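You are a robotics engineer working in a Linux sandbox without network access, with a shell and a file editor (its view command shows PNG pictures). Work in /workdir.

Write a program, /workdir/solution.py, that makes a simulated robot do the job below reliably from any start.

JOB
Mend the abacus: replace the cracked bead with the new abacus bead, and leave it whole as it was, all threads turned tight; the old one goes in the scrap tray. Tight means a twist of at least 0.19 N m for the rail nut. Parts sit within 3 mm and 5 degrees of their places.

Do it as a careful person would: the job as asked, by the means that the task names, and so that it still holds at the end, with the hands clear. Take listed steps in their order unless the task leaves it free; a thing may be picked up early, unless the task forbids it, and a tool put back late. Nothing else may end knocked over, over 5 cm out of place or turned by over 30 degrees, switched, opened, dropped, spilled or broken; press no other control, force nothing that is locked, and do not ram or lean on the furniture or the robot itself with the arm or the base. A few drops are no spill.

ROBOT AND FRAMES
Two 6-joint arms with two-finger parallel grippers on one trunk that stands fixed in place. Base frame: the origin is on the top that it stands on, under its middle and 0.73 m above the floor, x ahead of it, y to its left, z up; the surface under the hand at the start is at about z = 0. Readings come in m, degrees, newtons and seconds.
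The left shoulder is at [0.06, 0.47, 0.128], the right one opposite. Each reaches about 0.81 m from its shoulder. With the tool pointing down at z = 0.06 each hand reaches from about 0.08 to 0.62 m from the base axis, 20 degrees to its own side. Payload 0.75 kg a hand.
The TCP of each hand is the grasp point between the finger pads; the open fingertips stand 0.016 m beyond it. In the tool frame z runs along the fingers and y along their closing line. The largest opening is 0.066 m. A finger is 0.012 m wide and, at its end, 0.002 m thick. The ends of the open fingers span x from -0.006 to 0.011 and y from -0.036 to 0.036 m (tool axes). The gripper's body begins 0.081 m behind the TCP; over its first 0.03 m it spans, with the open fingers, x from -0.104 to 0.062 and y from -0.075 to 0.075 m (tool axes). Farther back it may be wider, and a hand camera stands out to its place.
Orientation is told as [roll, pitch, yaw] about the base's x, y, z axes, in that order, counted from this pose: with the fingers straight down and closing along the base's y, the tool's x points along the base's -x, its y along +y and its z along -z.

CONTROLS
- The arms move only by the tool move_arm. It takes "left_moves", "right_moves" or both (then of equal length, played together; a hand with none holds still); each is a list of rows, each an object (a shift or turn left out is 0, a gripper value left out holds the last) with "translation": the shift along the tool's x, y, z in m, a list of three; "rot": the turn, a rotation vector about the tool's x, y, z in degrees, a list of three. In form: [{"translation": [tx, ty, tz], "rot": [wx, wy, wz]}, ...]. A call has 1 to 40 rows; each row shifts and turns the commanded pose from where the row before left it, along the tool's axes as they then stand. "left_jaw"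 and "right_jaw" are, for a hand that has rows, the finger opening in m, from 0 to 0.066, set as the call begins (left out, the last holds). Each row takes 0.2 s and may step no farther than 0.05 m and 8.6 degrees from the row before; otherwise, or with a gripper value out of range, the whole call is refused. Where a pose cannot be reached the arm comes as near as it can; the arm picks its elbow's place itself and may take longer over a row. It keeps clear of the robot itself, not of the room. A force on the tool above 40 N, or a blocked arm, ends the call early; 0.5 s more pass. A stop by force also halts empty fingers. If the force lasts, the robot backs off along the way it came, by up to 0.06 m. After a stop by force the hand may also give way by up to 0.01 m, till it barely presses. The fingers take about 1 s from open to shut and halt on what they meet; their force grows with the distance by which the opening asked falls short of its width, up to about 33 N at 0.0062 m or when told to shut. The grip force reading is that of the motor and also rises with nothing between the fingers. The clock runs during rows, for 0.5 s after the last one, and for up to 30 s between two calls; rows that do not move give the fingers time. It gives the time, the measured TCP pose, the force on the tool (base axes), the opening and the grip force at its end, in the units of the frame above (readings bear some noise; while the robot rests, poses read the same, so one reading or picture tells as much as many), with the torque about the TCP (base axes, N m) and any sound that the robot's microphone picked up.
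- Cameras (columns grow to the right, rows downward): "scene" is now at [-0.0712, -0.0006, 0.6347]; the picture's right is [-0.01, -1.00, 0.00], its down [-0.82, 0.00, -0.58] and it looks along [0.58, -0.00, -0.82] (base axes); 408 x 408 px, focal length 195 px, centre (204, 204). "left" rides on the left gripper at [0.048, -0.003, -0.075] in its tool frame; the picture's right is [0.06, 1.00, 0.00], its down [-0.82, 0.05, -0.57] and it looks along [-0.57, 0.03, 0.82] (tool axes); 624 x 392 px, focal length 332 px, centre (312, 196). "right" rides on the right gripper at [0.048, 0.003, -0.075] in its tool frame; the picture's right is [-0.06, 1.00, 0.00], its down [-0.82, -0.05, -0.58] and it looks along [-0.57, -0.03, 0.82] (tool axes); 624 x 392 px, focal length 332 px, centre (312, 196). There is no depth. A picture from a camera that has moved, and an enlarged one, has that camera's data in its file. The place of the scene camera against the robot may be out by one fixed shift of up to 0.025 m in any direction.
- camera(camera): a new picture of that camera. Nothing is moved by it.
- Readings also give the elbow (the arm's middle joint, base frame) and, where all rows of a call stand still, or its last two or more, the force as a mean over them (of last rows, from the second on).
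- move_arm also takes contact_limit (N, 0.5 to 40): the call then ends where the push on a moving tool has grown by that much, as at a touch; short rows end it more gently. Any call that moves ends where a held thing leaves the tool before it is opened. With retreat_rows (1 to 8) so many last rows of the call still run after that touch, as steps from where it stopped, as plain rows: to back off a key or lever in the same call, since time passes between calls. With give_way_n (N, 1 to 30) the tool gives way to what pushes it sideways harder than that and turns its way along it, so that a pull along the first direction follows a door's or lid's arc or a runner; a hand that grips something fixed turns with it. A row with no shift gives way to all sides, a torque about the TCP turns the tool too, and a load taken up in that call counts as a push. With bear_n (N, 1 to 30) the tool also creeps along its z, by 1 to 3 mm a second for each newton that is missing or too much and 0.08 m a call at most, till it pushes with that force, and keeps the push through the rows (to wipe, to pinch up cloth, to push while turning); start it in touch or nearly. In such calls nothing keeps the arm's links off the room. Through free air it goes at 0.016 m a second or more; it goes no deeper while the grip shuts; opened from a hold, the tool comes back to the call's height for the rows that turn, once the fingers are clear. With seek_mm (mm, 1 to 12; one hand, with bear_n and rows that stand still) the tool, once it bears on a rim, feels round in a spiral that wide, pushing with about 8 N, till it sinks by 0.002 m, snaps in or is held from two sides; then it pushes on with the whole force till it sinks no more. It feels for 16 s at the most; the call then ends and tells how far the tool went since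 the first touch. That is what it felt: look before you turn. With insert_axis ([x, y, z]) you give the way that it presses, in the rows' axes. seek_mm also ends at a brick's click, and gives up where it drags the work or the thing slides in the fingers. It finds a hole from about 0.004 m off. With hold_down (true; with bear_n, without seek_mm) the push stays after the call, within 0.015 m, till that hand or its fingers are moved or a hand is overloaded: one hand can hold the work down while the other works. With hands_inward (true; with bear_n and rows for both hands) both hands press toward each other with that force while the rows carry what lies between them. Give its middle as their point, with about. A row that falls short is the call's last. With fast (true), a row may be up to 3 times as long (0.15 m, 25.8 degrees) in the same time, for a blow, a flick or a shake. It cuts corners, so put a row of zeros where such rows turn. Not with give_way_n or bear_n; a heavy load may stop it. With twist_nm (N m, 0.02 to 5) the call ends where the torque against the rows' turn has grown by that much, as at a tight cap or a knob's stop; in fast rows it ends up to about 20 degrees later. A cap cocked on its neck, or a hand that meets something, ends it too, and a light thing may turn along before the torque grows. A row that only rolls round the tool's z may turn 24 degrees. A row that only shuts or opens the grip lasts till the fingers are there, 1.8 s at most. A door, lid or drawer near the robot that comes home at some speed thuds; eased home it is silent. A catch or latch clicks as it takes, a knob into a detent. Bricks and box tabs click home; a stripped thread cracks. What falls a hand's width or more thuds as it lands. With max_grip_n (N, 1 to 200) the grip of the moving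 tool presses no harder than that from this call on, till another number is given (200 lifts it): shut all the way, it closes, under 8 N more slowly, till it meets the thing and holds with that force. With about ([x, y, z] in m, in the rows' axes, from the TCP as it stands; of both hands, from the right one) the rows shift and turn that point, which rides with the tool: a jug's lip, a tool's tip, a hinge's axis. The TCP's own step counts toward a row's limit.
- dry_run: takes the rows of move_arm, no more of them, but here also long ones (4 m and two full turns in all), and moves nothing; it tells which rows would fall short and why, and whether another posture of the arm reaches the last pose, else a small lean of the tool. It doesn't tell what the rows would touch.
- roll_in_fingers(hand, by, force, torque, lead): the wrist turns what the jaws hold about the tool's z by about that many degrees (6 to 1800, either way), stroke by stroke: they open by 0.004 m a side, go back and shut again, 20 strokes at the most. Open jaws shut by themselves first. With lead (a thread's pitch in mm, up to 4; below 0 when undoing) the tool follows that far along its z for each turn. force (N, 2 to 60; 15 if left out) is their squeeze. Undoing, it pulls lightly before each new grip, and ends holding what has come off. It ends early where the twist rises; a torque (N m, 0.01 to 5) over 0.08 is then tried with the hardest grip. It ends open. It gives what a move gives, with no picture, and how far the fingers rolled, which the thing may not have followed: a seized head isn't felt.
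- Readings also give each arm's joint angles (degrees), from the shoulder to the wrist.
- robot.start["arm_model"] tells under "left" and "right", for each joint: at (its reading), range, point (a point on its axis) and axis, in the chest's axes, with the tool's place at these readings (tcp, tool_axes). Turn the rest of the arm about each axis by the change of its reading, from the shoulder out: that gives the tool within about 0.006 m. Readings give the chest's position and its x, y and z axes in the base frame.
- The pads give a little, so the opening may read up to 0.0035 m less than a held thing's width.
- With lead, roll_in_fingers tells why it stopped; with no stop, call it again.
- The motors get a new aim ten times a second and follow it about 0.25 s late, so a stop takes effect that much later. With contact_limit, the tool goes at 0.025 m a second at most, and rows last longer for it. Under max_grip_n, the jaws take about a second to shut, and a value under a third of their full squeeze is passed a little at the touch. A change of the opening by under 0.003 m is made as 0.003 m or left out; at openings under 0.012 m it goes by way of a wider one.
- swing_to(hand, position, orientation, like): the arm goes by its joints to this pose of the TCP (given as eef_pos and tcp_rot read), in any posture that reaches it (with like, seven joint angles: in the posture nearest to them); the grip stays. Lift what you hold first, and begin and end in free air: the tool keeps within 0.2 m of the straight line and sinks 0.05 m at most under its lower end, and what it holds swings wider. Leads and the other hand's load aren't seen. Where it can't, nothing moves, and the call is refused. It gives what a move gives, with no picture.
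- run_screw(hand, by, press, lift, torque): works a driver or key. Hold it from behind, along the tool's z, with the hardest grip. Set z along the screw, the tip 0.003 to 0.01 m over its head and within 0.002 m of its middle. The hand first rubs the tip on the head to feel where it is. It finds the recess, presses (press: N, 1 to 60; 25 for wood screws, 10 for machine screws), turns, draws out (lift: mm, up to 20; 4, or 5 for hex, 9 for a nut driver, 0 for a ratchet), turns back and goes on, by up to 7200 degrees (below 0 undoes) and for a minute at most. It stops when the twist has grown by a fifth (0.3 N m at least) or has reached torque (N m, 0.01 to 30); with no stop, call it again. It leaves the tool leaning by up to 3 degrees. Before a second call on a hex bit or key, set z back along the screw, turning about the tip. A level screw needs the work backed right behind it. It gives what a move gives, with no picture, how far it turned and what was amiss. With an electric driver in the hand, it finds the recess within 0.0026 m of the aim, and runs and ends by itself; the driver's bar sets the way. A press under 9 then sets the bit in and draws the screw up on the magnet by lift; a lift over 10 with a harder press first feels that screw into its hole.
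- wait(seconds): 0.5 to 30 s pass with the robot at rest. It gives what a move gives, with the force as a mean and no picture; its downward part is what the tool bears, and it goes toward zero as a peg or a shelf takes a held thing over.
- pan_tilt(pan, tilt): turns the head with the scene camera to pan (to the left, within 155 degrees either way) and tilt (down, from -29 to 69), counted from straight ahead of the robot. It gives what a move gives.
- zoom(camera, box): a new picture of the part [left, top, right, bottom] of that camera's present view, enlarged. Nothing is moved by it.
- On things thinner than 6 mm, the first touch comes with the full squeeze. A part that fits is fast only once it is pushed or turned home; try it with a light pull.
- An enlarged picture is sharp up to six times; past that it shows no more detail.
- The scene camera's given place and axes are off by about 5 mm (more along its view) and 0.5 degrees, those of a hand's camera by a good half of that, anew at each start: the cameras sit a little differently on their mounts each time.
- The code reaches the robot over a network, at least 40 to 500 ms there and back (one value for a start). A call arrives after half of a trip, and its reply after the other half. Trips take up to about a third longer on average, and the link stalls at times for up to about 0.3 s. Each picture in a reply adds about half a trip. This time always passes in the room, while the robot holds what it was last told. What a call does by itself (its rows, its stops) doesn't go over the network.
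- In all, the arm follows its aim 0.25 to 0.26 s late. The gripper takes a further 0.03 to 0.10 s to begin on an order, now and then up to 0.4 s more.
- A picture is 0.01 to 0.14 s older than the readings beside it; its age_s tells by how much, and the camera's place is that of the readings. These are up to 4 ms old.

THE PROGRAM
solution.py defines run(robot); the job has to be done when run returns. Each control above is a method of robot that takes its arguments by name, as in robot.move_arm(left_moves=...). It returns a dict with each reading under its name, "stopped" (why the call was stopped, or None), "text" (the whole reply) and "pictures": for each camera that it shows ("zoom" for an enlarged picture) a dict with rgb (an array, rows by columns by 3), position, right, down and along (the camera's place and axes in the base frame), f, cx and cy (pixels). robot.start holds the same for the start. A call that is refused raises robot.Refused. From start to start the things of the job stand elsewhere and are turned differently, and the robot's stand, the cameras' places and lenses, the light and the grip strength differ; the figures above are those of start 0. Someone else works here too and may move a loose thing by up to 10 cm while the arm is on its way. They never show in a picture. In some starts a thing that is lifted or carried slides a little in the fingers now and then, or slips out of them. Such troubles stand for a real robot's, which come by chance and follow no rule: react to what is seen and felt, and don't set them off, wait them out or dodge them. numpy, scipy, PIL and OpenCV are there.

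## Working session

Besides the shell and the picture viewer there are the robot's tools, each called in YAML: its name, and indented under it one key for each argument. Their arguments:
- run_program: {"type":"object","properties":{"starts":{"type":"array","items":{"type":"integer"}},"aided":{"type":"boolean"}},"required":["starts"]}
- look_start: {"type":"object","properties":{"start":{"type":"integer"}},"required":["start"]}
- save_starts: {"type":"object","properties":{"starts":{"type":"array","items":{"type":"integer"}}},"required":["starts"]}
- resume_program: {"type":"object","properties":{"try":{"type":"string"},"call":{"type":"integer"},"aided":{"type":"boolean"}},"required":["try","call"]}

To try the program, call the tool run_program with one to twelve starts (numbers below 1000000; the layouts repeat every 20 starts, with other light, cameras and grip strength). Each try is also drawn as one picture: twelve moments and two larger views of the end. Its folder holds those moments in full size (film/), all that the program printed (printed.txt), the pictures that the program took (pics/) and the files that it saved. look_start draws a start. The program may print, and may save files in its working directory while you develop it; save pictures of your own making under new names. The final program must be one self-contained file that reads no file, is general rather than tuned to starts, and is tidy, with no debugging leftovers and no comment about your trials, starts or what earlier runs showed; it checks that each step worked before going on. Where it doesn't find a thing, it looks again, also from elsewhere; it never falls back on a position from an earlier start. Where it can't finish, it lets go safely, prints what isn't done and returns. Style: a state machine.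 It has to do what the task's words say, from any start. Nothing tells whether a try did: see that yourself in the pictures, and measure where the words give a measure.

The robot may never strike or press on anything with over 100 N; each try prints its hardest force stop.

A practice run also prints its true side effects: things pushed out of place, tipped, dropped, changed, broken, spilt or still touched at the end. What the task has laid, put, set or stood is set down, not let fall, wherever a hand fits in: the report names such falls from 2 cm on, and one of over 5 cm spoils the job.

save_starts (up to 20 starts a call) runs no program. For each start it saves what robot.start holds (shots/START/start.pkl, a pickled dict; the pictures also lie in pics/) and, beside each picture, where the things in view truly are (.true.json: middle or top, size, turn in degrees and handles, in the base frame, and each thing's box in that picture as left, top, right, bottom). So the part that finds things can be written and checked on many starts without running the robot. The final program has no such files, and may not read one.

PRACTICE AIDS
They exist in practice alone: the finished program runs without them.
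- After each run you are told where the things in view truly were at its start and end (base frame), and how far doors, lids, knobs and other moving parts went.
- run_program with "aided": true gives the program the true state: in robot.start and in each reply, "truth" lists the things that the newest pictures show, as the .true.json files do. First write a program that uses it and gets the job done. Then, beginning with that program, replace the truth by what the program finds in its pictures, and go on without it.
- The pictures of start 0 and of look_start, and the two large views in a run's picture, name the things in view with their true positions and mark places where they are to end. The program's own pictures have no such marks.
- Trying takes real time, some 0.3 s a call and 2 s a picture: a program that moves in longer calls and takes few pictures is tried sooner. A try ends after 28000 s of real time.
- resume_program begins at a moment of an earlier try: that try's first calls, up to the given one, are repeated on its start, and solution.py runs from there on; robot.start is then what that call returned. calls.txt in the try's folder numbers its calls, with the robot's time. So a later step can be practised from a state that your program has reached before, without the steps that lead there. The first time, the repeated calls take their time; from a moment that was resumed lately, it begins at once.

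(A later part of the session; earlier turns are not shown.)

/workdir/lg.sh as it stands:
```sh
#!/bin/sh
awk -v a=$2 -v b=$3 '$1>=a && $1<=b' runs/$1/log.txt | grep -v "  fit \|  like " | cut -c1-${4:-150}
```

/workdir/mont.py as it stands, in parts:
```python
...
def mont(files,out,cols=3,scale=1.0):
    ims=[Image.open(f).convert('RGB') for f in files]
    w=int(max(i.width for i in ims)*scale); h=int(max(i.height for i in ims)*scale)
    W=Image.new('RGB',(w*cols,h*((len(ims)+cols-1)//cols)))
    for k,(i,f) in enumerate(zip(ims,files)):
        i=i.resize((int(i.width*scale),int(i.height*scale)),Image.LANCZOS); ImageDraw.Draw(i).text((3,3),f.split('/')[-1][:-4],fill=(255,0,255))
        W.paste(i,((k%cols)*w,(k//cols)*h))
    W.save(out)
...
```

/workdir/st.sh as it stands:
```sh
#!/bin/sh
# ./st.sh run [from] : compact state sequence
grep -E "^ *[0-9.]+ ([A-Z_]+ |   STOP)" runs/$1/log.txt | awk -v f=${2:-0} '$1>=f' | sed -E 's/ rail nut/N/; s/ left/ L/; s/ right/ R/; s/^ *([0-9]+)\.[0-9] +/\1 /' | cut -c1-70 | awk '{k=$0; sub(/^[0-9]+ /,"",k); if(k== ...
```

```bash
cd /workdir && for s in 60 62 63 64 65 66; do echo "== $s"; ./st.sh 021_start$s 120 | sed 's/STOP the fingers are empty w [0-9.e-]*/E/g; s/RECOVER [a-zN ]* [LR]/REC/g' | cut -c1-2300; done
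```

```text
== 60
| 132 LIFT_NUT nearN L | 137 SET_DOWN nearN L | 139 DROP nearN 4 15 [328. 264. 196.] abacus axes [-161.   -6.  196.] | 142 REC | 148 SEARCH nearN L | 150 UNSCREW farN L | 300 STOP stopped in row 8 (left hand): the held thing L the tool; the  | 300 REC | 307 UNSCREW farN L | 323 STOP stopped in row 8 (left hand): the held thing L the tool; the  | 323 REC | 329 UNSCREW farN L | 349 STOP stopped in row 6 (left hand): the force on the tool passed it | 349 REC | 356 UNSCREW farN L | 388 LIFT_NUT farN L | 393 SET_DOWN farN L | 395 DROP farN 6 19 [255.  85. 198.] abacus axes [ 15. -80. 198.] | 398 REC | 404 SEARCH farN L | 406 TAKE_OFF rail L | 419 SET_DOWN rail L | 419 DROP rail 0 17 [334. 102. 185.] abacus axes [ -1.  -1. 185.] | 423 REC | 430 SEARCH rail L | 441 TAKE_OFF rail L | 458 SET_DOWN rail L | 469 TAKE_OFF bead L | 489 SET_DOWN bead L | 492 DROP bead 6 19 [290. 210. 195.] abacus axes [-108.  -45.  195.] | 495 REC | 501 SEARCH bead L | 506 TAKE_OFF bead L | 527 SET_DOWN bead L | 529 DROP bead 3 19 [326. 126. 194.] abacus axes [-25.  -8. 194.] | 532 REC | 538 SEARCH bead L | 540 TAKE_OFF cracked bead L | 551 SCRAP cracked bead L | 551 SET_DOWN cracked bead L | 557 DROP cracked bead 9 19 [239. -73. 202.] abacus axes [175. -94. 202 | 560 REC | 566 SEARCH cracked bead L | 583 PICK_UP cracked bead R | 583 LOOK_CLOSER cracked bead R | 583 FAIL the cracked bead lies out of reach ('lying', array([ 122.97,  | 583 PICK_UP new bead R | 604 PUT_ON new bead L | 608 DROP new bead 11 17 [267.  47. 197.] abacus axes [ 57. -70. 197.] | 611 REC | 617 SEARCH new bead L | 632 PICK_UP new bead L | 651 SET_DOWN new bead L | 662 PICK_UP new bead L | 677 PUT_ON new bead L | 697 PICK_UP bead L | 717 SET_DOWN bead L | 722 DROP bead 16 21 [260. 321.  96.] abacus axes [-218.  -76.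   96.] | 725 REC | 731 SEARCH bead L | 733 PICK_UP bead L | 740 STOP stopped in row 27 (left hand): the arm was blocked (arm near  | 740 REC | 746 PICK_UP bead L (x3) | 796 SEARCH bead L | 806 PICK_UP bead L | 814 STOP stopped in row 32 (left hand): the arm was blocked (arm near  | 814 REC | 820 PICK_UP bead L (x18) | 1369 FAIL there were too many attempts with the bead ('lying', array([ | 1369 PICK_UP bead L | 1377 SEARCH bead L | 1388 PICK_UP bead L (x2) | 1420 SEARCH bead L | 1430 PICK_UP bead L (x6)
== 62
| 158 LIFT_NUT nearN L | 163 SET_DOWN nearN L | 167 DROP nearN 10 16 [321. 321. 171.] abacus axes [-221.  -10.  171.] | 170 REC | 177 SEARCH nearN L | 303 FAIL the nearN was not found ('lost', array([323.65, 319.64, 119.0 | 303 UNSCREW farN L | 432 LIFT_NUT farN L | 440 SET_DOWN farN L | 440 DROP farN 0 16 [335.   1. 187.] abacus axes [101.   1. 187.] | 443 REC | 450 SEARCH farN L | 455 TAKE_OFF rail L | 469 SET_DOWN rail L | 473 DROP rail 9 16 [472. 110. 193.] abacus axes [ -6. 140. 193.] | 476 REC | 482 SEARCH rail L | 486 TAKE_OFF bead L | 502 SET_DOWN bead L | 506 DROP bead 10 16 [195. 161. 171.] abacus axes [ -61. -137.  171.] | 509 REC | 516 SEARCH bead L | 518 TAKE_OFF bead L | 534 SET_DOWN bead L | 538 DROP bead 14 18 [437. 257. 118.] abacus axes [-153.  106.  118.] | 542 REC | 548 SEARCH bead L | 550 TAKE_OFF cracked bead L | 566 SCRAP cracked bead L | 566 SET_DOWN cracked bead L | 566 DROP cracked bead 0 19 [334. 100. 171.] abacus axes [  1.   1. 171 | 572 REC | 579 SEARCH cracked bead L | 593 PICK_UP cracked bead L | 593 LOOK_CLOSER cracked bead L | 600 SEARCH cracked bead L | 605 PICK_UP cracked bead L | 605 LOOK_CLOSER cracked bead L | 605 FAIL the cracked bead lies out of reach ('lying', array([  1.05, 4 | 605 PICK_UP new bead L | 626 SET_DOWN new bead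 L | 626 DROP new bead 0 12 [136.  70.  42.] abacus axes [  29. -197.   42. | 630 REC | 637 SEARCH new bead L | 645 PICK_UP new bead L | 664 SET_DOWN new bead L | 674 PICK_UP new bead L | 688 PUT_ON new bead L (x2) | 716 SET_DOWN new bead L | 729 STOP stopped in row 3 (left hand): the force on the tool passed it | 729 REC | 734 SET_DOWN new bead L | 739 STOP stopped in row 6 (left hand): the force on the tool passed it | 739 REC | 744 SET_DOWN new bead L | 749 STOP stopped in row 6 (left hand): the force on the tool passed it | 749 REC | 754 SET_DOWN new bead L | 760 STOP stopped in row 6 (left hand): the force on the tool passed it | 760 REC | 764 SET_DOWN new bead L | 770 STOP stopped in row 6 (left hand): the force on the tool passed it | 770 REC | 775 SET_DOWN new bead L | 780 STOP stopped in row 6 (left hand): the force on the tool passed it | 780 REC | 785 SET_DOWN new bead L | 790 STOP stopped in row 6 (left hand): the force on the tool passed it | 790 REC | 795 SET_DOWN new bead L | 800 STOP
== 63
| 129 LIFT_NUT nearN L | 133 SET_DOWN nearN L | 135 DROP nearN 2 16 [191. 244. 199.] abacus axes [-96.  -1. 199.] | 137 REC | 143 SEARCH nearN L | 145 UNSCREW nearN L | 160 STOP stopped in row 7 (left hand): the held thing L the tool; the  | 160 REC | 166 UNSCREW nearN L | 187 LIFT_NUT nearN L | 192 SET_DOWN nearN L | 201 UNSCREW farN L | 314 LIFT_NUT farN L | 318 SET_DOWN farN L | 320 DROP farN 2 16 [191.  55. 196.] abacus axes [ 94.  -1. 196.] | 322 REC | 328 SEARCH farN L | 483 FAIL the farN was not found ('lost', array([239.55,  82.33, 197.85 | 483 TAKE_OFF rail L | 496 SET_DOWN rail L | 498 DROP rail 4 16 [244. 148. 198.] abacus axes [  1.  53. 198.] | 501 REC | 507 SEARCH rail L | 509 TAKE_OFF bead L | 521 SET_DOWN bead L | 521 DROP bead 0 16 [190. 152. 170.] abacus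 axes [ -4.  -1. 170.] | 524 REC | 530 SEARCH bead L | 629 FAIL the bead was not found ('lost', array([188.84, 152.71, 171.22 | 629 TAKE_OFF bead L | 641 SET_DOWN bead L | 645 DROP bead 10 16 [325. 143. 173.] abacus axes [  7. 134. 173.] | 647 REC | 653 SEARCH bead L | 655 TAKE_OFF cracked bead L | 669 SCRAP cracked bead L | 671 DROP cracked bead 8 18 [233.  -7. 198.] abacus axes [157.  41. 198 | 674 REC | 680 SEARCH cracked bead L | 686 PICK_UP cracked bead L | 701 SCRAP cracked bead L | 716 PICK_UP new bead L | 730 PUT_ON new bead L | 732 DROP new bead 2 20 [270.   9.  88.] abacus axes [141.  78.  88.] | 734 REC | 740 SEARCH new bead L | 742 PICK_UP new bead L | 755 SET_DOWN new bead L | 767 PICK_UP new bead L | 778 PUT_ON new bead L | 795 PICK_UP bead L | 808 PUT_ON bead L | 812 DROP bead 13 18 [228. 137. 198.] abacus axes [ 12.  37. 198.] | 815 REC | 821 SEARCH bead L | 825 PICK_UP bead L | 829 SEARCH bead L | 838 PICK_UP bead L | 853 SET_DOWN bead L | 866 PICK_UP bead L | 883 PUT_ON bead L | 898 PICK_UP rail L | 910 PUT_ON rail L | 910 DROP rail 0 20 [405. 144.  37.] abacus axes [  6. 214.  37.] | 914 REC | 919 SEARCH rail L | 921 PICK_UP rail L | 932 PUT_ON rail L | 953 PICK_UP nearN L | 965 PUT_ON nearN L | 965 DROP nearN 0 32 [275. 335.  41.] abacus axes [-186.   84.   41.] | 969 REC | 974 SEARCH nearN L | 976 PICK_UP nearN L | 989 PUT_ON nearN L | 1009 FINISH  L | 1014 REPORT  L 
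== 64
| 137 LIFT_NUT nearN R | 142 SET_DOWN nearN R | 145 DROP nearN 13 16 [ 177. -159.   92.] abacus axes [-161.  108.   92 | 148 REC | 154 SEARCH nearN R | 156 UNSCREW farN R | 276 LIFT_NUT farN L | 280 SET_DOWN farN L | 284 DROP farN 12 16 [275. 226. 114.] abacus axes [223.  10. 114.] | 287 REC | 294 SEARCH farN L | 296 TAKE_OFF rail L | 312 SET_DOWN rail R | 312 DROP rail 0 19 [286.   4. 187.] abacus axes [  1.  -0. 187.] | 316 REC | 322 SEARCH rail R | 456 FAIL the rail was not found ('lost', array([286.13,   5.04, 188.51 | 456 FINISH rail R | 462 REPORT rail R 
== 65
| 123 SET_DOWN nearN L | 126 DROP nearN 9 15 [320. 369. 170.] abacus axes [-216.   -8.  170.] | 129 REC | 135 SEARCH nearN L | 137 UNSCREW farN L | 244 LIFT_NUT farN L | 248 SET_DOWN farN L | 250 DROP farN 4 16 [380.  76. 199.] abacus axes [ 78.  54. 199.] | 252 REC | 258 SEARCH farN L | 260 TAKE_OFF rail L | 273 SET_DOWN rail L | 273 DROP rail 0 17 [328. 153. 186.] abacus axes [  0.   2. 186.] | 277 REC | 283 SEARCH rail L | 301 TAKE_OFF bead L | 306 RESIGHT bead L | 311 TAKE_OFF bead L | 315 RESIGHT bead L | 319 TAKE_OFF bead L | 324 RESIGHT bead L | 328 TAKE_OFF bead L | 332 RESIGHT bead L | 337 TAKE_OFF bead L | 341 RESIGHT bead L | 345 TAKE_OFF bead L | 350 RESIGHT bead L | 354 TAKE_OFF bead L | 358 RESIGHT bead L | 363 TAKE_OFF bead L | 367 RESIGHT bead L | 371 TAKE_OFF bead L | 376 RESIGHT bead L | 380 TAKE_OFF bead L | 385 RESIGHT bead L | 389 TAKE_OFF bead L | 394 RESIGHT bead L | 398 TAKE_OFF bead L | 402 RESIGHT bead L | 407 TAKE_OFF bead L | 411 RESIGHT bead L | 416 TAKE_OFF bead L | 420 RESIGHT bead L | 425 TAKE_OFF bead L | 429 RESIGHT bead L | 433 TAKE_OFF bead L | 438 RESIGHT bead L | 442 TAKE_OFF bead L | 446 RESIGHT bead L | 451 TAKE_OFF bead L | 455 RESIGHT bead L | 460 TAKE_OFF bead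 L | 464 RESIGHT bead L | 469 TAKE_OFF bead L | 473 RESIGHT bead L | 477 TAKE_OFF bead L | 482 RESIGHT bead L | 486 TAKE_OFF bead L | 491 RESIGHT bead L | 495 TAKE_OFF bead L | 499 RESIGHT bead L | 504 TAKE_OFF bead L | 508 RESIGHT bead L | 512 TAKE_OFF bead L | 517 RESIGHT bead L | 521 TAKE_OFF bead L | 526 RESIGHT bead L | 530 TAKE_OFF bead L | 534 RESIGHT bead L | 539 TAKE_OFF bead L | 543 RESIGHT bead L | 548 TAKE_OFF bead L | 552 RESIGHT bead L | 556 TAKE_OFF bead L | 561 RESIGHT bead L | 566 FAIL there were too many attempts with the bead ('abacus', False,  | 566 FINISH bead L | 572 REPORT bead L 
== 66
| 125 LIFT_NUT nearN L | 129 SET_DOWN nearN L | 130 DROP nearN 1 16 [238. 196. 196.] abacus axes [-98.  -1. 196.] | 133 REC | 139 SEARCH nearN L | 141 UNSCREW nearN L | 158 STOP stopped in row 6 (left hand): the held thing L the tool; the  | 158 REC | 164 UNSCREW nearN L | 191 LIFT_NUT nearN L | 196 SET_DOWN nearN L | 206 UNSCREW farN L | 335 LIFT_NUT farN L | 340 SET_DOWN farN L | 344 DROP farN 15 24 [311. 383. 201.] abacus axes [-283.   74.  201.] | 347 REC | 353 SEARCH farN L | 355 TAKE_OFF rail L | 373 SET_DOWN rail L | 373 DROP rail 0 17 [239. 101. 184.] abacus axes [ -1.   2. 184.] | 377 REC | 383 SEARCH rail L | 433 REC | 439 SEARCH rail R | 485 REC | 491 SEARCH rail R | 536 REC | 542 SEARCH rail R | 588 REC | 595 SEARCH rail R | 643 REC | 649 SEARCH rail R | 697 REC | 704 SEARCH rail R | 752 REC | 758 SEARCH rail R | 807 REC | 813 SEARCH rail R | 861 REC | 868 SEARCH rail R | 913 REC | 920 SEARCH rail R | 965 REC | 972 SEARCH rail R | 1017 REC | 1023 SEARCH rail R | 1068 REC | 1074 SEARCH rail R | 1119 REC | 1126 SEARCH rail R | 1171 REC | 1178 SEARCH rail R | 1222 REC | 1229 SEARCH rail R | 1273 REC | 1280 SEARCH rail R | 1328 REC | 1335 SEARCH rail R | 1381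 REC | 1387 SEARCH rail R | 1436 REC | 1442 SEARCH rail R | 1488 REC | 1494 SEARCH rail R | 1539 REC | 1546 SEARCH rail R | 1594 REC 
```

```bash
cd /workdir && ls runs/021_start60 | grep -v '^v' ; ls runs/021_start60/film; tail -3 runs/021_start60/calls.txt | cut -c1-300
```

```text
calls.txt
film
film.png
log.pkl
log.txt
pics
printed.txt
room.png
solution.py
00_0s.png
01_37s.png
02_92s.png
03_157s.png
04_246s.png
05_380s.png
06_584s.png
07_708s.png
08_870s.png
09_1078s.png
10_1327s.png
11_1602s.png
958 1597.1 s move_arm
959 1597.3 s camera
960 1602.0 s move_arm
```

```bash
cd /workdir && ./lg.sh 021_start60 150 393 140 | grep -v "scan\|sight"
```

```text
 150.4    travel left [324. 330. 226.] yaw -0 lean 17 top 240 miss [ 0.04 -0.23  1.1 ]
 150.4 UNSCREW far rail nut left
 157.5    travel left [334.   7. 206.] yaw 180 lean 5 top 224 miss [ 2.25  0.8  -8.84]
 157.5     stud True [ 0.04 -0.06 -0.33]
 160.2     settle None 2.7s [ 1.83 -0.93 -7.94] -> [-0.41 -1.63  1.61] [-0.88  0.08 -0.55]
 161.5     line [334.   7. 184.] miss [ 0.77 -0.73  3.68] [-0.5  -0.54 -0.07]
 161.5     stud True [ 0.08 -0.42 -0.9 ]
 168.0     settle None 6.5s [ 0.17 -1.81  3.69] -> [-1.53  0.9   0.15] [ 0.57 -0.61  0.08]
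 169.8     shut (200,) w 0.0245 z 183.7
 173.0     roll -276 z 184.1 J6 156 tw 0.10
 177.3     roll 275 z 180.3 J6 -118 tw -0.03
 177.3     stud True [ 0.12 -0.39 -0.23]
 178.9     settle None 1.6s [-2.18 -0.48  4.8 ] -> [-0.36 -0.74 -1.03] [ 0.42 -0.78 -0.63]
 180.7     shut (200,) w 0.0243 z 187.9
 183.8     roll -275 z 190.1 J6 156 tw 0.05
 188.1     roll 276 z 189.2 J6 -118 tw 0.01
 188.1     stud True [ 0.54 -0.04  0.48]
 193.6     settle None 5.5s [ 0.21 -1.29 -4.28] -> [-1.79  0.39 -1.99] [ 0.69 -0.47 -0.11]
 195.3     shut (200,) w 0.0231 z 186.7
 198.5     roll -276 z 187.8 J6 156 tw 0.10
 202.8     roll 275 z 187.7 J6 -118 tw -0.03
 202.8     stud True [ 0.64 -0.16  1.1 ]
 207.4     settle None 4.6s [-0.74  0.8  -2.88] -> [ 1.74  0.2  -1.32] [ 0.6  -1.45  0.34]
 209.2     shut (200,) w 0.0228 z 186.6
 212.3     roll -276 z 187.3 J6 156 tw 0.07
 216.5     roll 276 z 184.8 J6 -118 tw -0.01
 216.5     stud True [ 0.57 -0.09  1.83]
 223.0     settle None 6.5s [-1.22 -2.74 -0.08] -> [ 0.13 -1.16  0.  ] [-0.17 -0.26  0.31]
 224.7     shut (200,) w 0.023 z 186.2
 227.8     roll -276 z 188.5 J6 156 tw 0.06
 232.1     roll 276 z 189.3 J6 -118 tw -0.02
 232.1     stud True [ 0.61 -0.02  2.59]
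 236.7     settle None 4.6s [-0.27 -2.06 -4.72] -> [-1.06  0.89 -2.52] [ 0.76 -0.03 -0.1 ]
 238.4     shut (200,) w 0.0231 z 187.9
 241.9     roll -276 z 188.6 J6 157 tw 0.07
 246.2     roll 276 z 186.3 J6 -118 tw 0.00
 246.2     stud True [0.68 0.12 3.5 ]
 250.8     settle None 4.6s [ 0.26 -0.62 -1.56] -> [0.27 1.24 1.65] [ 0.63 -0.65  0.24]
 252.6     shut (200,) w 0.0228 z 185.3
 255.7     roll -276 z 183.2 J6 156 tw 0.07
 260.0     roll 276 z 186.5 J6 -118 tw -0.02
 260.0     stud True [ 0.69 -0.02  3.93]
 265.6     settle None 5.6s [-0.24 -0.85 -1.76] -> [-1.   -0.45  2.68] [ 0.29 -0.61  0.01]
 267.3     shut (200,) w 0.0228 z 182.2
 270.5     roll -276 z 180.3 J6 157 tw -0.01
 272.6     line [334.   6. 182.] miss [-0.43  0.65 -1.61] [ 0.39  0.24 -0.17]
 275.7     roll 276 z 180.9 J6 -118 tw -0.01
 275.7     stud True [0.7  0.29 4.87]
 281.8     settle None 6.1s [-2.33  2.53  4.71] -> [-0.3   0.64  2.19] [-0.05 -0.89  0.21]
 283.5     shut (200,) w 0.0228 z 183.1
 286.6     roll -276 z 183.4 J6 156 tw 0.03
 288.7     line [334.   5. 182.] miss [-0.49  1.43  4.07] [-0.14 -0.21 -0.15]
 289.9     line [334.   4. 184.] miss [-0.39  1.26  7.02] [-0.54 -0.45 -0.46]
 291.2     line [335.   3. 188.] miss [-0.76  2.71  7.61] [-0.16 -0.31 -0.32]
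 294.4     roll 277 z 184.2 J6 -118 tw -0.00
 294.4     stud True [0.88 0.45 4.83]
 296.1     settle None 1.7s [-1.73  3.86  1.35] -> [ 0.62  0.15 -0.54] [ 0.7  -0.88 -0.53]
 297.8     shut (200,) w 0.0243 z 187.4
 300.7    STOP stopped in row 8 (left hand): the held thing left the tool; the commanded pose is now the measured one w 0.0
 300.7 RECOVER far rail nut left
 306.4     line [317.   3. 216.] miss [ -0.92   0.97 -10.8 ] [ 1.49  0.82 -0.41]
 307.3     set_aim [ 0.   -0.03 -0.04 -0.    0.   -0.  ]
 307.3 UNSCREW far rail nut left
 313.6    travel left [333.   7. 207.] yaw 180 lean 5 top 227 miss [-1.01  0.65 -4.95]
 313.6     stud True [0.29 0.6  4.99]
 313.6     settle None 0.0s [-1.33 -1.13 -4.34] -> [-1.33 -1.13 -4.34] [0.53 0.08 0.16]
 316.2     line [333.   7. 185.] miss [-0.19 -1.85  1.56] [-0.26  0.06 -0.35]
 316.2     stud True [0.42 0.41 4.67]
 319.0     settle None 2.8s [-0.6  -2.61  1.23] -> [ 0.58 -0.38 -1.13] [ 0.09 -0.32  0.2 ]
 320.7     shut (200,) w 0.0241 z 186.5
 323.5    STOP stopped in row 8 (left hand): the held thing left the tool; the commanded pose is now the measured one w 0.0
 323.5 RECOVER far rail nut left
 329.0     line [319.   9. 216.] miss [-0.14  0.39 -9.06] [1.29 0.68 0.01]
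 329.9     set_aim [0. 0. 0. 0. 0. 0.]
 329.9 UNSCREW far rail nut left
 336.1    travel left [332.   7. 207.] yaw 180 lean 5 top 225 miss [-1.28 -1.49 -3.63]
 336.1     stud True [1.28 1.04 5.06]
 338.1     settle None 2.0s [ 3.08 -6.38 -0.8 ] -> [ 0.69 -0.36  2.44] [-0.35  0.02  0.04]
 339.5     line [335.   4. 186.] miss [ 0.94 -0.25 -0.51] [ 0.01 -0.1  -0.06]
 339.5     stud True [0.93 0.46 4.57]
 346.2     settle None 6.7s [ 0.68 -1.43  0.35] -> [0.32 0.17 2.85] [-0.2  -0.41 -0.1 ]
 348.0     shut (200,) w 0.024 z 180.5
 349.9    STOP stopped in row 6 (left hand): the force on the tool passed its limit at 42 N (the readings are from after the stop); the comm
 349.9 RECOVER far rail nut left
 355.6     line [336.  22. 213.] miss [ 0.73  0.68 -7.56] [1.28 0.46 0.34]
 356.5     set_aim [0. 0. 0. 0. 0. 0.]
 356.5 UNSCREW far rail nut left
 360.8    travel left [335.   5. 207.] yaw 180 lean 5 top 220 miss [-1.58  0.57 -2.01]
 360.8     stud True [0.34 0.47 5.04]
 362.9     settle None 2.1s [-0.31 -2.43 -1.28] -> [1.1  1.24 2.49] [ 0.22 -0.24  0.09]
 364.2     line [336.   3. 186.] miss [-0.1  -1.22 -3.23] [-0.03  0.4  -0.14]
 364.2     stud True [-0.    0.31  5.03]
 369.1     settle None 4.9s [-0.23 -2.03 -2.57] -> [-0.16  1.32 -2.14] [0.46 0.24 0.  ]
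 370.9     shut (200,) w 0.023 z 187.2
 374.0     roll -275 z 188.0 J6 156 tw 0.01
 378.2     roll 275 z 189.0 J6 -118 tw 0.01
 378.2     stud True [-0.5  -0.33  5.3 ]
 384.5     settle None 6.3s [-5.06  3.54 -3.3 ] -> [ 1.11 -0.85  2.43] [-0.91 -1.6   0.4 ]
 386.2     shut (200,) w 0.0228 z 187.8
 388.3     roll -123 z 191.7 J6 4 tw 0.01
 388.3 LIFT_NUT far rail nut left
 391.0     line [331.   6. 203.] miss [ 1.01 -0.27  3.07] [-0.32 -0.34 -0.14]
 391.0     gauge True [-2.84  0.63  2.25] [-0.95 -4.16  0.04]
 391.0     on_frame (array([ 94.19,  -2.51, 180.1 ]), array([180.1, 180.1])) belief [ 93.36  -3.49 179.54]
```

```bash
cd /workdir && awk '$1>=270 && $1<=345' runs/021_start60/log.txt | grep "fit" | cut -c1-130; ls runs/021_start60/pics | head -5; ls runs/021_start60/pics | wc -l; sed -n 1,3p runs/021_start60/calls.txt; awk '$2>=283 && $2<=326' runs/021_start60/calls.txt | tr '\n' ';'; cat mont.py
```

```text
 275.7       fit v039 n178 0.69 111 [0.03 0.14 0.22] [ 0.01 -0.08 -0.11]
 275.7       fit v039 n178 0.69 112 [0.03 0.13 0.22] [ 0.01 -0.09 -0.11]
 275.7       fit v039 n7 0.78 96 [0.7  0.29 0.99] [1.17 0.32 0.  ]
 294.4       fit v040 n178 0.83 110 [ 0.27  0.23 -0.19] [ 0.04 -0.08  0.01]
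 294.4       fit v040 n7 0.78 93 [ 0.88  0.45 -0.01] [1.32 0.14 0.  ]
 313.6       fit v041 n178 0.63 114 [ 0.72 -0.76  0.01] [ 0.34 -0.05 -0.  ]
 313.6       fit v041 n178 0.63 112 [ 0.71 -0.77  0.01] [ 0.36 -0.05  0.03]
 313.6       fit v041 n7 0.84 76 [0.29 0.6  0.2 ] [1.3  0.28 0.  ]
 316.2       fit v042 n178 0.70 117 [ 0.01 -0.13 -0.36] [0.18 0.08 0.08]
 316.2       fit v042 n7 0.82 89 [ 0.42  0.41 -0.27] [ 1.07  0.26 -0.  ]
 336.1       fit v043 n178 0.54 96 [ 1.91  2.07 -0.71] [-0.54  0.61 -0.1 ]
 336.1       fit v043 n178 0.65 135 [3.8  3.83 0.49] [-0.91  1.19  0.21]
 336.1       fit v043 n7 0.81 76 [1.28 1.04 0.49] [ 1.18  0.66 -0.  ]
 339.5       fit v044 n178 0.64 112 [ 1.02  0.76 -0.42] [-0.54  0.99 -0.14]
 339.5       fit v044 n178 0.65 113 [ 1.04  0.77 -0.43] [-0.55  1.01 -0.15]
 339.5       fit v044 n7 0.76 88 [ 0.93  0.46 -0.41] [1.15 0.55 0.  ]
000_left.json
000_left.png
000_right.json
000_right.png
000_scene.json
318
1 0.9 s swing_to
2 4.4 s move_arm
3 4.6 s camera
173 283.5 s move_arm;174 286.6 s move_arm;175 287.7 s move_arm;176 288.7 s move_arm;177 289.9 s move_arm;178 291.2 s move_arm;179 294.4 s move_arm;180 294.6 s camera;181 296.1 s move_arm;182 297.8 s move_arm;183 300.7 s move_arm;184 302.0 s wait;185 303.2 s wait;186 304.8 s move_arm;187 306.4 s move_arm;188 307.3 s swing_to;189 313.6 s move_arm;190 313.8 s camera;191 316.2 s move_arm;192 316.5 s camera;193 317.9 s move_arm;194 319.0 s move_arm;195 320.7 s move_arm;196 323.5 s move_arm;197 324.7 s wait;198 325.9 s wait;import sys,glob
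from PIL import Image, ImageDraw
def mont(files,out,cols=3,scale=1.0):
    ims=[Image.open(f).convert('RGB') for f in files]
    w=int(max(i.width for i in ims)*scale); h=int(max(i.height for i in ims)*scale)
    W=Image.new('RGB',(w*cols,h*((len(ims)+cols-1)//cols)))
    for k,(i,f) in enumerate(zip(ims,files)):
        i=i.resize((int(i.width*scale),int(i.height*scale)),Image.LANCZOS); ImageDraw.Draw(i).text((3,3),f.split('/')[-1][:-4],fill=(255,0,255))
        W.paste(i,((k%cols)*w,(k//cols)*h))
    W.save(out)
if __name__=='__main__':
    d=glob.glob('runs/'+sys.argv[1])[0]; cols=int(sys.argv[2]); sc=float(sys.argv[3])
    fs=[glob.glob(f'{d}/pics/{int(n):03d}_*.png')[0] for n in sys.argv[4:]]
    mont(fs,'tmp/a.png',cols,sc)
```

```bash
cd /workdir && python3 -c "
from mont import mont
mont(['runs/021_start60/v%03d.jpg'%n for n in (38,39,40,42,44,47)],'tmp/a.png',2,1)"
```

```text
(no output)
```

View /workdir/tmp/a.png

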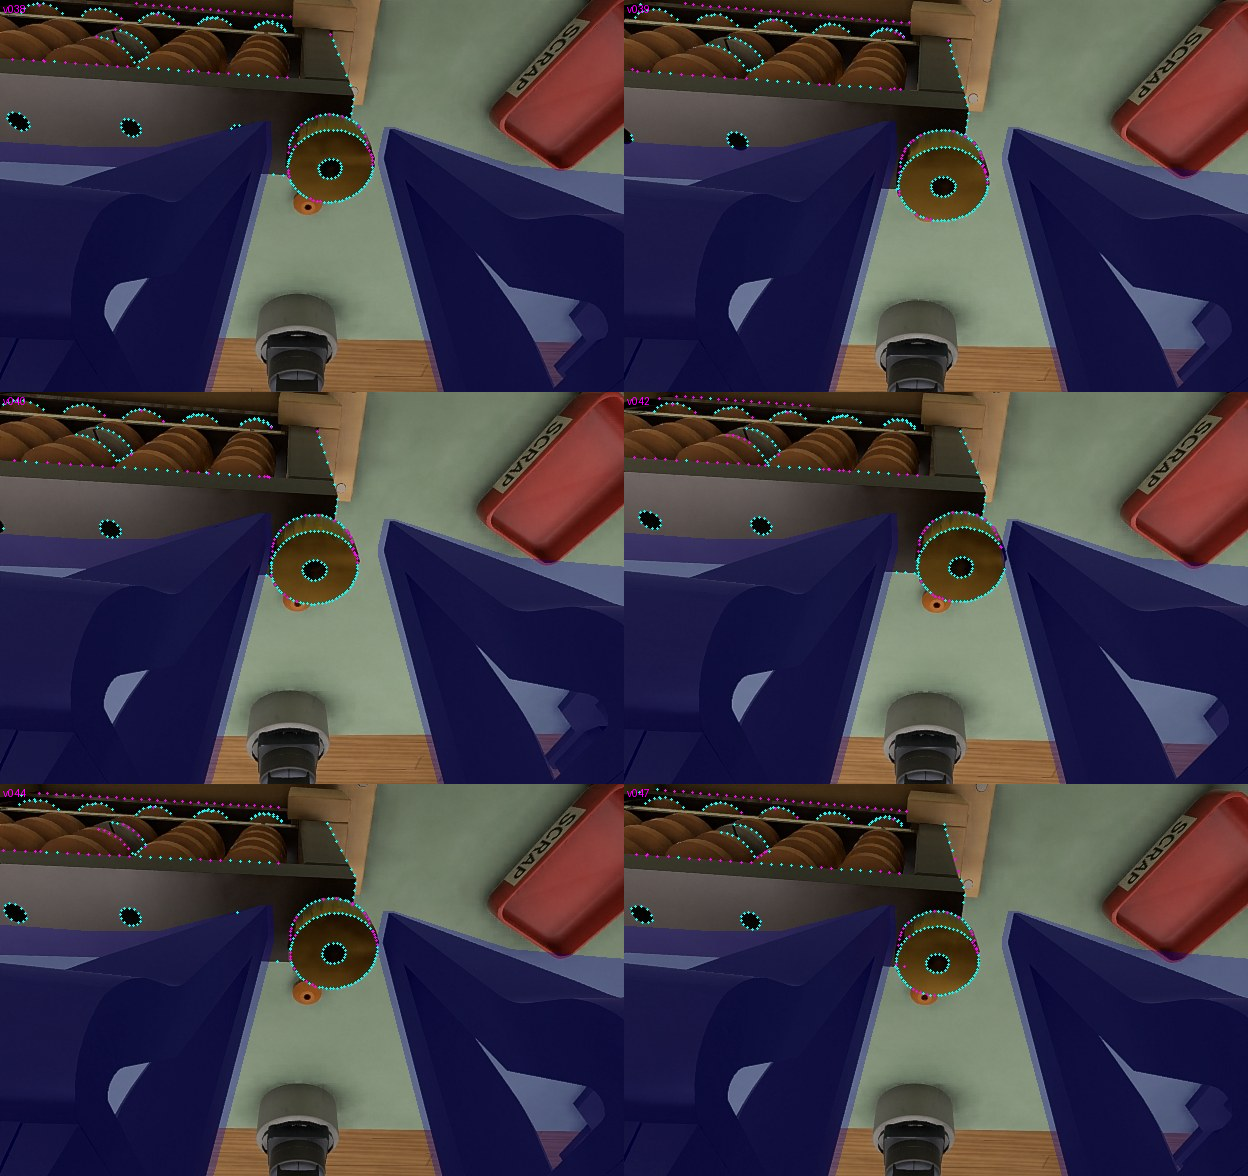

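```bash
cd /workdir && grep -H "STOP" runs/01[6-9]_start*/log.txt runs/021_start*/log.txt | grep -v "fingers are empty" | grep -v "021_start62\|021_start75" | cut -c6-135; ./lg.sh 021_start63 135 192 140 | grep -v "scan\|sight"; ./lg.sh 021_start66 139 192 140 | grep -v "scan\|sight"
```

```text
017_start0/log.txt: 780.5    STOP the twist at the wrist rose to the torque asked for w 0.0661
017_start0/log.txt: 959.5    STOP the grip shut on nothing w 0.0
017_start0/log.txt: 981.4    STOP stopped in row 8 (left hand): the held thing left the tool; the commanded pose is now the measur
017_start0/log.txt:1003.8    STOP stopped in row 9 (left hand): the held thing left the tool; the commanded pose is now the measur
017_start0/log.txt:1028.4    STOP stopped in row 9 (left hand): the held thing left the tool; the commanded pose is now the measur
017_start0/log.txt:1051.7    STOP stopped in row 12 (left hand): the held thing left the tool; the commanded pose is now the measu
017_start0/log.txt:1085.8    STOP stopped in row 12 (left hand): the held thing left the tool; the commanded pose is now the measu
017_start0/log.txt:1110.0    STOP stopped in row 12 (left hand): the held thing left the tool; the commanded pose is now the measu
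017_start0/log.txt:1130.7    STOP stopped in row 5 (left hand): the held thing left the tool; the commanded pose is now the measur
017_start0/log.txt:1154.1    STOP stopped in row 6 (left hand): the held thing left the tool; the commanded pose is now the measur
017_start0/log.txt:1191.3    STOP stopped in row 9 (left hand): the held thing left the tool; the commanded pose is now the measur
017_start0/log.txt:1216.8    STOP stopped in row 11 (left hand): the held thing left the tool; the commanded pose is now the measu
017_start0/log.txt:1237.5    STOP stopped in row 9 (left hand): the held thing left the tool; the commanded pose is now the measur
017_start0/log.txt:1262.4    STOP stopped in row 9 (left hand): the held thing left the tool; the commanded pose is now the measur
017_start0/log.txt:1287.5    STOP stopped in row 9 (left hand): the held thing left the tool; the commanded pose is now the measur
017_start0/log.txt:1310.4    STOP stopped in row 5 (left hand): the held thing left the tool; the commanded pose is now the measur
017_start0/log.txt:1335.5    STOP stopped in row 9 (left hand): the held thing left the tool; the commanded pose is now the measur
017_start0/log.txt:1358.1    STOP stopped in row 9 (left hand): the held thing left the tool; the commanded pose is now the measur
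017_start0/log.txt:1382.5    STOP stopped in row 6 (left hand): the held thing left the tool; the commanded pose is now the measur
017_start0/log.txt:1419.1    STOP stopped in row 5 (left hand): the held thing left the tool; the commanded pose is now the measur
017_start0/log.txt:1444.8    STOP stopped in row 5 (left hand): the held thing left the tool; the commanded pose is now the measur
017_start0/log.txt:1472.0    STOP stopped in row 5 (left hand): the held thing left the tool; the commanded pose is now the measur
017_start0/log.txt:1497.7    STOP stopped in row 4 (left hand): the held thing left the tool; the commanded pose is now the measur
017_start0/log.txt:1524.2    STOP stopped in row 6 (left hand): the held thing left the tool; the commanded pose is now the measur
017_start0/log.txt:1548.0    STOP stopped in row 6 (left hand): the held thing left the tool; the commanded pose is now the measur
017_start0/log.txt:1575.8    STOP stopped in row 11 (left hand): the held thing left the tool; the commanded pose is now the measu
017_start0/log.txt:1612.8    STOP stopped in row 12 (left hand): the held thing left the tool; the commanded pose is now the measu
017_start13/log.txt: 736.4    STOP the twist at the wrist rose to the torque asked for w 0.0378
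017_start13/log.txt: 911.5    STOP the grip shut on nothing w 0.0
017_start13/log.txt: 930.7    STOP stopped in row 12 (left hand): the held thing left the tool; the commanded pose is now the meas
017_start13/log.txt: 951.8    STOP stopped in row 9 (left hand): the held thing left the tool; the commanded pose is now the measu
017_start13/log.txt: 974.1    STOP stopped in row 9 (left hand): the held thing left the tool; the commanded pose is now the measu
017_start13/log.txt: 995.2    STOP stopped in row 5 (left hand): the held thing left the tool; the commanded pose is now the measu
017_start13/log.txt:1019.3    STOP stopped in row 12 (left hand): the held thing left the tool; the commanded pose is now the meas
017_start13/log.txt:1041.0    STOP stopped in row 5 (left hand): the held thing left the tool; the commanded pose is now the measu
017_start13/log.txt:1064.0    STOP stopped in row 9 (left hand): the held thing left the tool; the commanded pose is now the measu
017_start13/log.txt:1085.6    STOP stopped in row 5 (left hand): the held thing left the tool; the commanded pose is now the measu
017_start13/log.txt:1110.6    STOP stopped in row 9 (left hand): the held thing left the tool; the commanded pose is now the measu
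017_start13/log.txt:1131.1    STOP stopped in row 5 (left hand): the held thing left the tool; the commanded pose is now the measu
017_start13/log.txt:1154.9    STOP stopped in row 9 (left hand): the held thing left the tool; the commanded pose is now the measu
017_start13/log.txt:1177.9    STOP stopped in row 9 (left hand): the held thing left the tool; the commanded pose is now the measu
017_start13/log.txt:1200.6    STOP stopped in row 4 (left hand): the held thing left the tool; the commanded pose is now the measu
017_start13/log.txt:1226.0    STOP stopped in row 9 (left hand): the held thing left the tool; the commanded pose is now the measu
017_start13/log.txt:1247.8    STOP stopped in row 9 (left hand): the held thing left the tool; the commanded pose is now the measu
017_start13/log.txt:1268.6    STOP stopped in row 4 (left hand): the held thing left the tool; the commanded pose is now the measu
017_start13/log.txt:1294.2    STOP stopped in row 9 (left hand): the held thing left the tool; the commanded pose is now the measu
017_start13/log.txt:1317.1    STOP stopped in row 5 (left hand): the held thing left the tool; the commanded pose is now the measu
017_start13/log.txt:1339.3    STOP stopped in row 9 (left hand): the held thing left the tool; the commanded pose is now the measu
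017_start13/log.txt:1360.1    STOP stopped in row 5 (left hand): the held thing left the tool; the commanded pose is now the measu
017_start13/log.txt:1381.1    STOP stopped in row 5 (left hand): the held thing left the tool; the commanded pose is now the measu
017_start13/log.txt:1404.2    STOP stopped in row 9 (left hand): the held thing left the tool; the commanded pose is now the measu
017_start13/log.txt:1427.4    STOP stopped in row 9 (left hand): the held thing left the tool; the commanded pose is now the measu
017_start13/log.txt:1448.5    STOP stopped in row 9 (left hand): the held thing left the tool; the commanded pose is now the measu
017_start13/log.txt:1471.1    STOP stopped in row 9 (left hand): the held thing left the tool; the commanded pose is now the measu
017_start14/log.txt: 734.9    STOP the twist at the wrist rose to the torque asked for w 0.0365
017_start14/log.txt: 883.5    STOP the twist at the wrist rose to the torque asked for w 0.0387
017_start3/log.txt: 747.3    STOP the twist at the wrist rose to the torque asked for w 0.0389
017_start3/log.txt: 941.5    STOP the twist at the wrist rose to the torque asked for w 0.0658
017_start4/log.txt: 715.5    STOP the twist at the wrist rose to the torque asked for w 0.0359
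017_start4/log.txt: 869.6    STOP it turns too hard, or the strokes slip, at about 0.15 N m w 0.037
017_start4/log.txt: 901.3    STOP stopped in row 9 (left hand): the held thing left the tool; the commanded pose is now the measur
017_start4/log.txt: 926.6    STOP stopped in row 9 (left hand): the held thing left the tool; the commanded pose is now the measur
017_start4/log.txt: 948.1    STOP stopped in row 10 (left hand): the held thing left the tool; the commanded pose is now the measu
017_start4/log.txt: 969.9    STOP stopped in row 9 (left hand): the held thing left the tool; the commanded pose is now the measur
017_start4/log.txt: 995.2    STOP stopped in row 9 (left hand): the held thing left the tool; the commanded pose is now the measur
017_start4/log.txt:1018.2    STOP stopped in row 9 (left hand): the held thing left the tool; the commanded pose is now the measur
017_start4/log.txt:1040.6    STOP stopped in row 12 (left hand): the held thing left the tool; the commanded pose is now the measu
017_start4/log.txt:1062.1    STOP stopped in row 12 (left hand): the held thing left the tool; the commanded pose is now the measu
017_start4/log.txt:1124.4    STOP it turns too hard, or the strokes slip, at about 0.21 N m w 0.0583
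017_start4/log.txt:1143.8    STOP stopped in row 12 (left hand): the held thing left the tool; the commanded pose is now the measu
017_start4/log.txt:1162.7    STOP stopped in row 9 (left hand): the held thing left the tool; the commanded pose is now the measur
017_start4/log.txt:1184.7    STOP stopped in row 9 (left hand): the held thing left the tool; the commanded pose is now the measur
017_start4/log.txt:1206.7    STOP stopped in row 9 (left hand): the held thing left the tool; the commanded pose is now the measur
017_start4/log.txt:1229.5    STOP stopped in row 9 (left hand): the held thing left the tool; the commanded pose is now the measur
017_start4/log.txt:1252.9    STOP stopped in row 9 (left hand): the held thing left the tool; the commanded pose is now the measur
017_start4/log.txt:1287.0    STOP stopped in row 8 (left hand): the held thing left the tool; the commanded pose is now the measur
017_start4/log.txt:1321.1    STOP stopped in row 9 (left hand): the held thing left the tool; the commanded pose is now the measur
017_start4/log.txt:1346.9    STOP stopped in row 9 (left hand): the held thing left the tool; the commanded pose is now the measur
017_start4/log.txt:1370.9    STOP stopped in row 9 (left hand): the held thing left the tool; the commanded pose is now the measur
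017_start4/log.txt:1395.4    STOP stopped in row 9 (left hand): the held thing left the tool; the commanded pose is now the measur
017_start4/log.txt:1421.8    STOP stopped in row 12 (left hand): the held thing left the tool; the commanded pose is now the measu
017_start4/log.txt:1442.8    STOP stopped in row 9 (left hand): the held thing left the tool; the commanded pose is now the measur
017_start4/log.txt:1467.6    STOP stopped in row 9 (left hand): the held thing left the tool; the commanded pose is now the measur
017_start4/log.txt:1490.9    STOP stopped in row 9 (left hand): the held thing left the tool; the commanded pose is now the measur
017_start4/log.txt:1515.4    STOP stopped in row 12 (left hand): the held thing left the tool; the commanded pose is now the measu
017_start5/log.txt: 131.7    STOP stopped in row 8 (left hand): the held thing left the tool; the commanded pose is now the measur
017_start9/log.txt: 826.2    STOP the twist at the wrist rose to the torque asked for w 0.066
017_start9/log.txt: 999.4    STOP the twist at the wrist rose to the torque asked for w 0.0367
018_start0/log.txt: 105.6    STOP stopped in row 8 (left hand): the torque grew by the amount asked; the commanded pose is now the
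018_start0/log.txt: 229.1    STOP stopped in row 4 (left hand): the torque grew by the amount asked; the commanded pose is now the
018_start13/log.txt:  89.5    STOP stopped in row 8 (left hand): the torque grew by the amount asked; the commanded pose is now th
018_start13/log.txt: 200.2    STOP stopped in row 12 (left hand): the torque grew by the amount asked; the commanded pose is now t
018_start27/log.txt:  99.1    STOP stopped in row 8 (left hand): the torque grew by the amount asked; the commanded pose is now th
018_start27/log.txt: 186.6    STOP stopped in row 1 (left hand): the held thing left the tool; the commanded pose is now the measu
018_start27/log.txt: 219.6    STOP stopped in row 10 (left hand): the torque grew by the amount asked; the commanded pose is now t
018_start3/log.txt:  95.2    STOP stopped in row 10 (left hand): the torque grew by the amount asked; the commanded pose is now th
018_start3/log.txt: 218.5    STOP stopped in row 11 (left hand): the torque grew by the amount asked; the commanded pose is now th
018_start4/log.txt:  97.9    STOP stopped in row 3 (right hand): the held thing left the tool; the commanded pose is now the measu
018_start4/log.txt: 195.2    STOP stopped in row 12 (left hand): the torque grew by the amount asked; the commanded pose is now th
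018_start9/log.txt: 122.8    STOP stopped in row 9 (right hand): the torque grew by the amount asked; the commanded pose is now th
018_start9/log.txt: 262.0    STOP stopped in row 11 (left hand): the torque grew by the amount asked; the commanded pose is now th
019_start46/log.txt: 720.6    STOP stopped in row 17 (left hand): the held thing left the tool; the commanded pose is now the meas
019_start50/log.txt: 331.1    STOP stopped in row 6 (left hand): the held thing left the tool; the commanded pose is now the measu
019_start51/log.txt: 454.5    STOP stopped in row 6 (left hand): the held thing left the tool; the commanded pose is now the measu
019_start51/log.txt: 717.6    STOP stopped in row 4 (left hand): the held thing left the tool; the commanded pose is now the measu
019_start51/log.txt: 769.6    STOP stopped in row 2 (left hand): the arm was blocked (hand on something outside); the commanded po
019_start58/log.txt: 154.5    STOP stopped in row 6 (left hand): the held thing left the tool; the commanded pose is now the measu
019_start58/log.txt: 717.5    STOP stopped in row 6 (left hand): the held thing left the tool; the commanded pose is now the measu
021_start60/log.txt: 300.7    STOP stopped in row 8 (left hand): the held thing left the tool; the commanded pose is now the measu
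021_start60/log.txt: 323.5    STOP stopped in row 8 (left hand): the held thing left the tool; the commanded pose is now the measu
021_start60/log.txt: 349.9    STOP stopped in row 6 (left hand): the force on the tool passed its limit at 42 N (the readings are 
021_start60/log.txt: 740.2    STOP stopped in row 27 (left hand): the arm was blocked (arm near the robot's body); the commanded p
021_start60/log.txt: 814.2    STOP stopped in row 32 (left hand): the arm was blocked (arm near the robot's body); the commanded p
021_start63/log.txt: 160.9    STOP stopped in row 7 (left hand): the held thing left the tool; the commanded pose is now the measu
021_start66/log.txt: 158.7    STOP stopped in row 6 (left hand): the held thing left the tool; the commanded pose is now the measu
021_start71/log.txt: 153.3    STOP stopped in row 6 (left hand): the held thing left the tool; the commanded pose is now the measu
021_start74/log.txt: 440.0    STOP stopped in row 4 (left hand): the held thing left the tool; the commanded pose is now the measu
021_start74/log.txt: 719.4    STOP stopped in row 16 (left hand): the force on the tool passed its limit at 61 N (the readings are
 135.1 DROP near rail nut 2 16 [191. 244. 199.] abacus axes [-96.  -1. 199.]
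 137.7 RECOVER near rail nut left
 142.8     line [239. 208. 246.] miss [ 1.22 -1.32  0.16] [ 0.1  -0.1  -0.01]
 143.7     set_aim [0. 0. 0. 0. 0. 0.]
 143.7 SEARCH near rail nut left
 145.3    travel left [166. 246. 260.] yaw -0 lean 6 top 260 miss [-0.24 -1.55  0.04]
 145.3     on_abacus stud [192.74 243.82 167.58]
 145.3 UNSCREW near rail nut left
 151.9    travel left [192. 244. 207.] yaw -179 lean 1 top 258 miss [-1.11  1.03  2.77]
 151.9     stud True [-0.15 -0.66  4.5 ]
 151.9     settle None 0.0s [-1.72  0.45  3.05] -> [-1.72  0.45  3.05] [-0.38  0.    0.19]
 154.1     line [191. 244. 185.] miss [0.93 0.82 0.92] [-0.05 -0.07 -0.13]
 154.1     stud True [-0.13 -0.44  5.06]
 156.8     settle None 2.7s [0.99 1.26 1.3 ] -> [ 0.07  0.48 -0.81] [0.39 0.48 0.09]
 158.4     shut (200,) w 0.0226 z 186.3
 160.9    STOP stopped in row 7 (left hand): the held thing left the tool; the commanded pose is now the measured one w 0.0
 160.9 RECOVER near rail nut left
 166.0     line [182. 254. 220.] miss [-1.13  2.46 -4.56] [1.07 0.5  0.28]
 166.8     set_aim [0. 0. 0. 0. 0. 0.]
 166.8 UNSCREW near rail nut left
 171.8    travel left [192. 244. 208.] yaw -179 lean 1 top 224 miss [-0.02  0.29  1.45]
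 171.8     stud True [ 0.11 -1.07  4.55]
 171.8     settle None 0.0s [-1.45  0.44  1.12] -> [-1.45  0.44  1.12] [-0.09 -0.48 -0.  ]
 174.0     line [190. 244. 185.] miss [-1.06  0.16 -0.73] [-0.09  0.03 -0.38]
 174.0     stud True [ 0.09 -0.95  4.87]
 174.0     settle None 0.0s [-0.71  0.56 -0.5 ] -> [-0.71  0.56 -0.5 ] [ 0.22  0.13 -0.43]
 176.2     shut (200,) w 0.0241 z 185.4
 179.3     roll -274 z 185.8 J6 160 tw 0.02
 183.3     roll 274 z 186.2 J6 -113 tw 0.00
 183.3     stud True [-0.13 -0.78  5.14]
 183.3     settle None 0.0s [-0.8   0.12 -0.49] -> [-0.8   0.12 -0.49] [ 0.25  0.37 -0.82]
 185.9     shut (200,) w 0.0241 z 186.1
 187.7     roll -122 z 186.4 J6 8 tw 0.04
 187.7 LIFT_NUT near rail nut left
 190.4     line [191. 244. 197.] miss [ 0.95 -0.46 -2.67] [0.34 0.16 0.15]
 190.4     gauge True [-2.56 -0.09  0.6 ] [0.37 1.63 0.  ]
 190.4     on_frame (array([-96.88,  -0.47, 182.61]), array([182.61, 182.61])) belief [-97.22  -0.63 182.38]
 192.0     line [191. 244. 211.] miss [ 0.57 -0.92  0.51] [-0.26 -0.02 -0.07]
 192.0 SET_DOWN near rail nut left
 139.7     set_aim [0. 0. 0. 0. 0. 0.]
 139.7 SEARCH near rail nut left
 141.1    travel left [205. 197. 264.] yaw -0 lean 6 top 264 miss [-0.1  -1.46 -0.14]
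 141.1     on_abacus stud [240.04 194.26 167.43]
 141.1 UNSCREW near rail nut left
 147.8    travel left [239. 194. 207.] yaw -180 lean 0 top 263 miss [-0.8   0.44  2.47]
 147.8     stud True [-0.07 -0.34  5.04]
 147.8     settle None 0.0s [-1.25  0.06  3.38] -> [-1.25  0.06  3.38] [-0.5  -0.12  0.03]
 150.1     line [239. 194. 186.] miss [ 0.18  0.78 -1.18] [ 0.   -0.14  0.05]
 150.1     stud True [-0.09 -0.2   5.53]
 154.7     settle None 4.6s [-0.18  1.03 -0.47] -> [ 0.01 -0.24 -0.35] [0.45 0.46 0.04]
 156.4     shut (200,) w 0.0228 z 186.4
 158.7    STOP stopped in row 6 (left hand): the held thing left the tool; the commanded pose is now the measured one w 0.0
 158.7 RECOVER near rail nut left
 163.9     line [252. 222. 220.] miss [ 0.87  1.24 -5.13] [0.91 0.47 0.92]
 164.8     set_aim [0. 0. 0. 0. 0. 0.]
 164.8 UNSCREW near rail nut left
 169.2    travel left [239. 194. 208.] yaw -180 lean 0 top 225 miss [-0.43  0.61  0.86]
 169.2     stud True [-0.02 -0.48  4.86]
 169.2     settle None 0.0s [-1.07  0.41  0.27] -> [-1.07  0.41  0.27] [ 0.07 -0.   -0.16]
 171.5     line [239. 194. 185.] miss [ 0.13 -0.32  1.47] [-0.25 -0.24  0.34]
 171.5     stud True [ 0.01 -0.44  5.21]
 175.2     settle None 3.7s [-0.14 -0.28  2.09] -> [ 0.3   0.17 -1.32] [0.71 0.65 0.35]
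 176.8     shut (200,) w 0.0241 z 186.9
 179.9     roll -278 z 187.3 J6 155 tw 0.03
 184.3     roll 277 z 187.3 J6 -120 tw -0.03
 184.3     stud True [-0.21 -0.46  5.18]
 187.9     settle None 3.6s [-0.91  0.66 -1.51] -> [-0.37 -0.7   0.55] [-0.01  0.64 -0.55]
 189.5     shut (200,) w 0.0231 z 185.1
 191.4     roll -122 z 185.3 J6 1 tw 0.00
 191.4 LIFT_NUT near rail nut left
```

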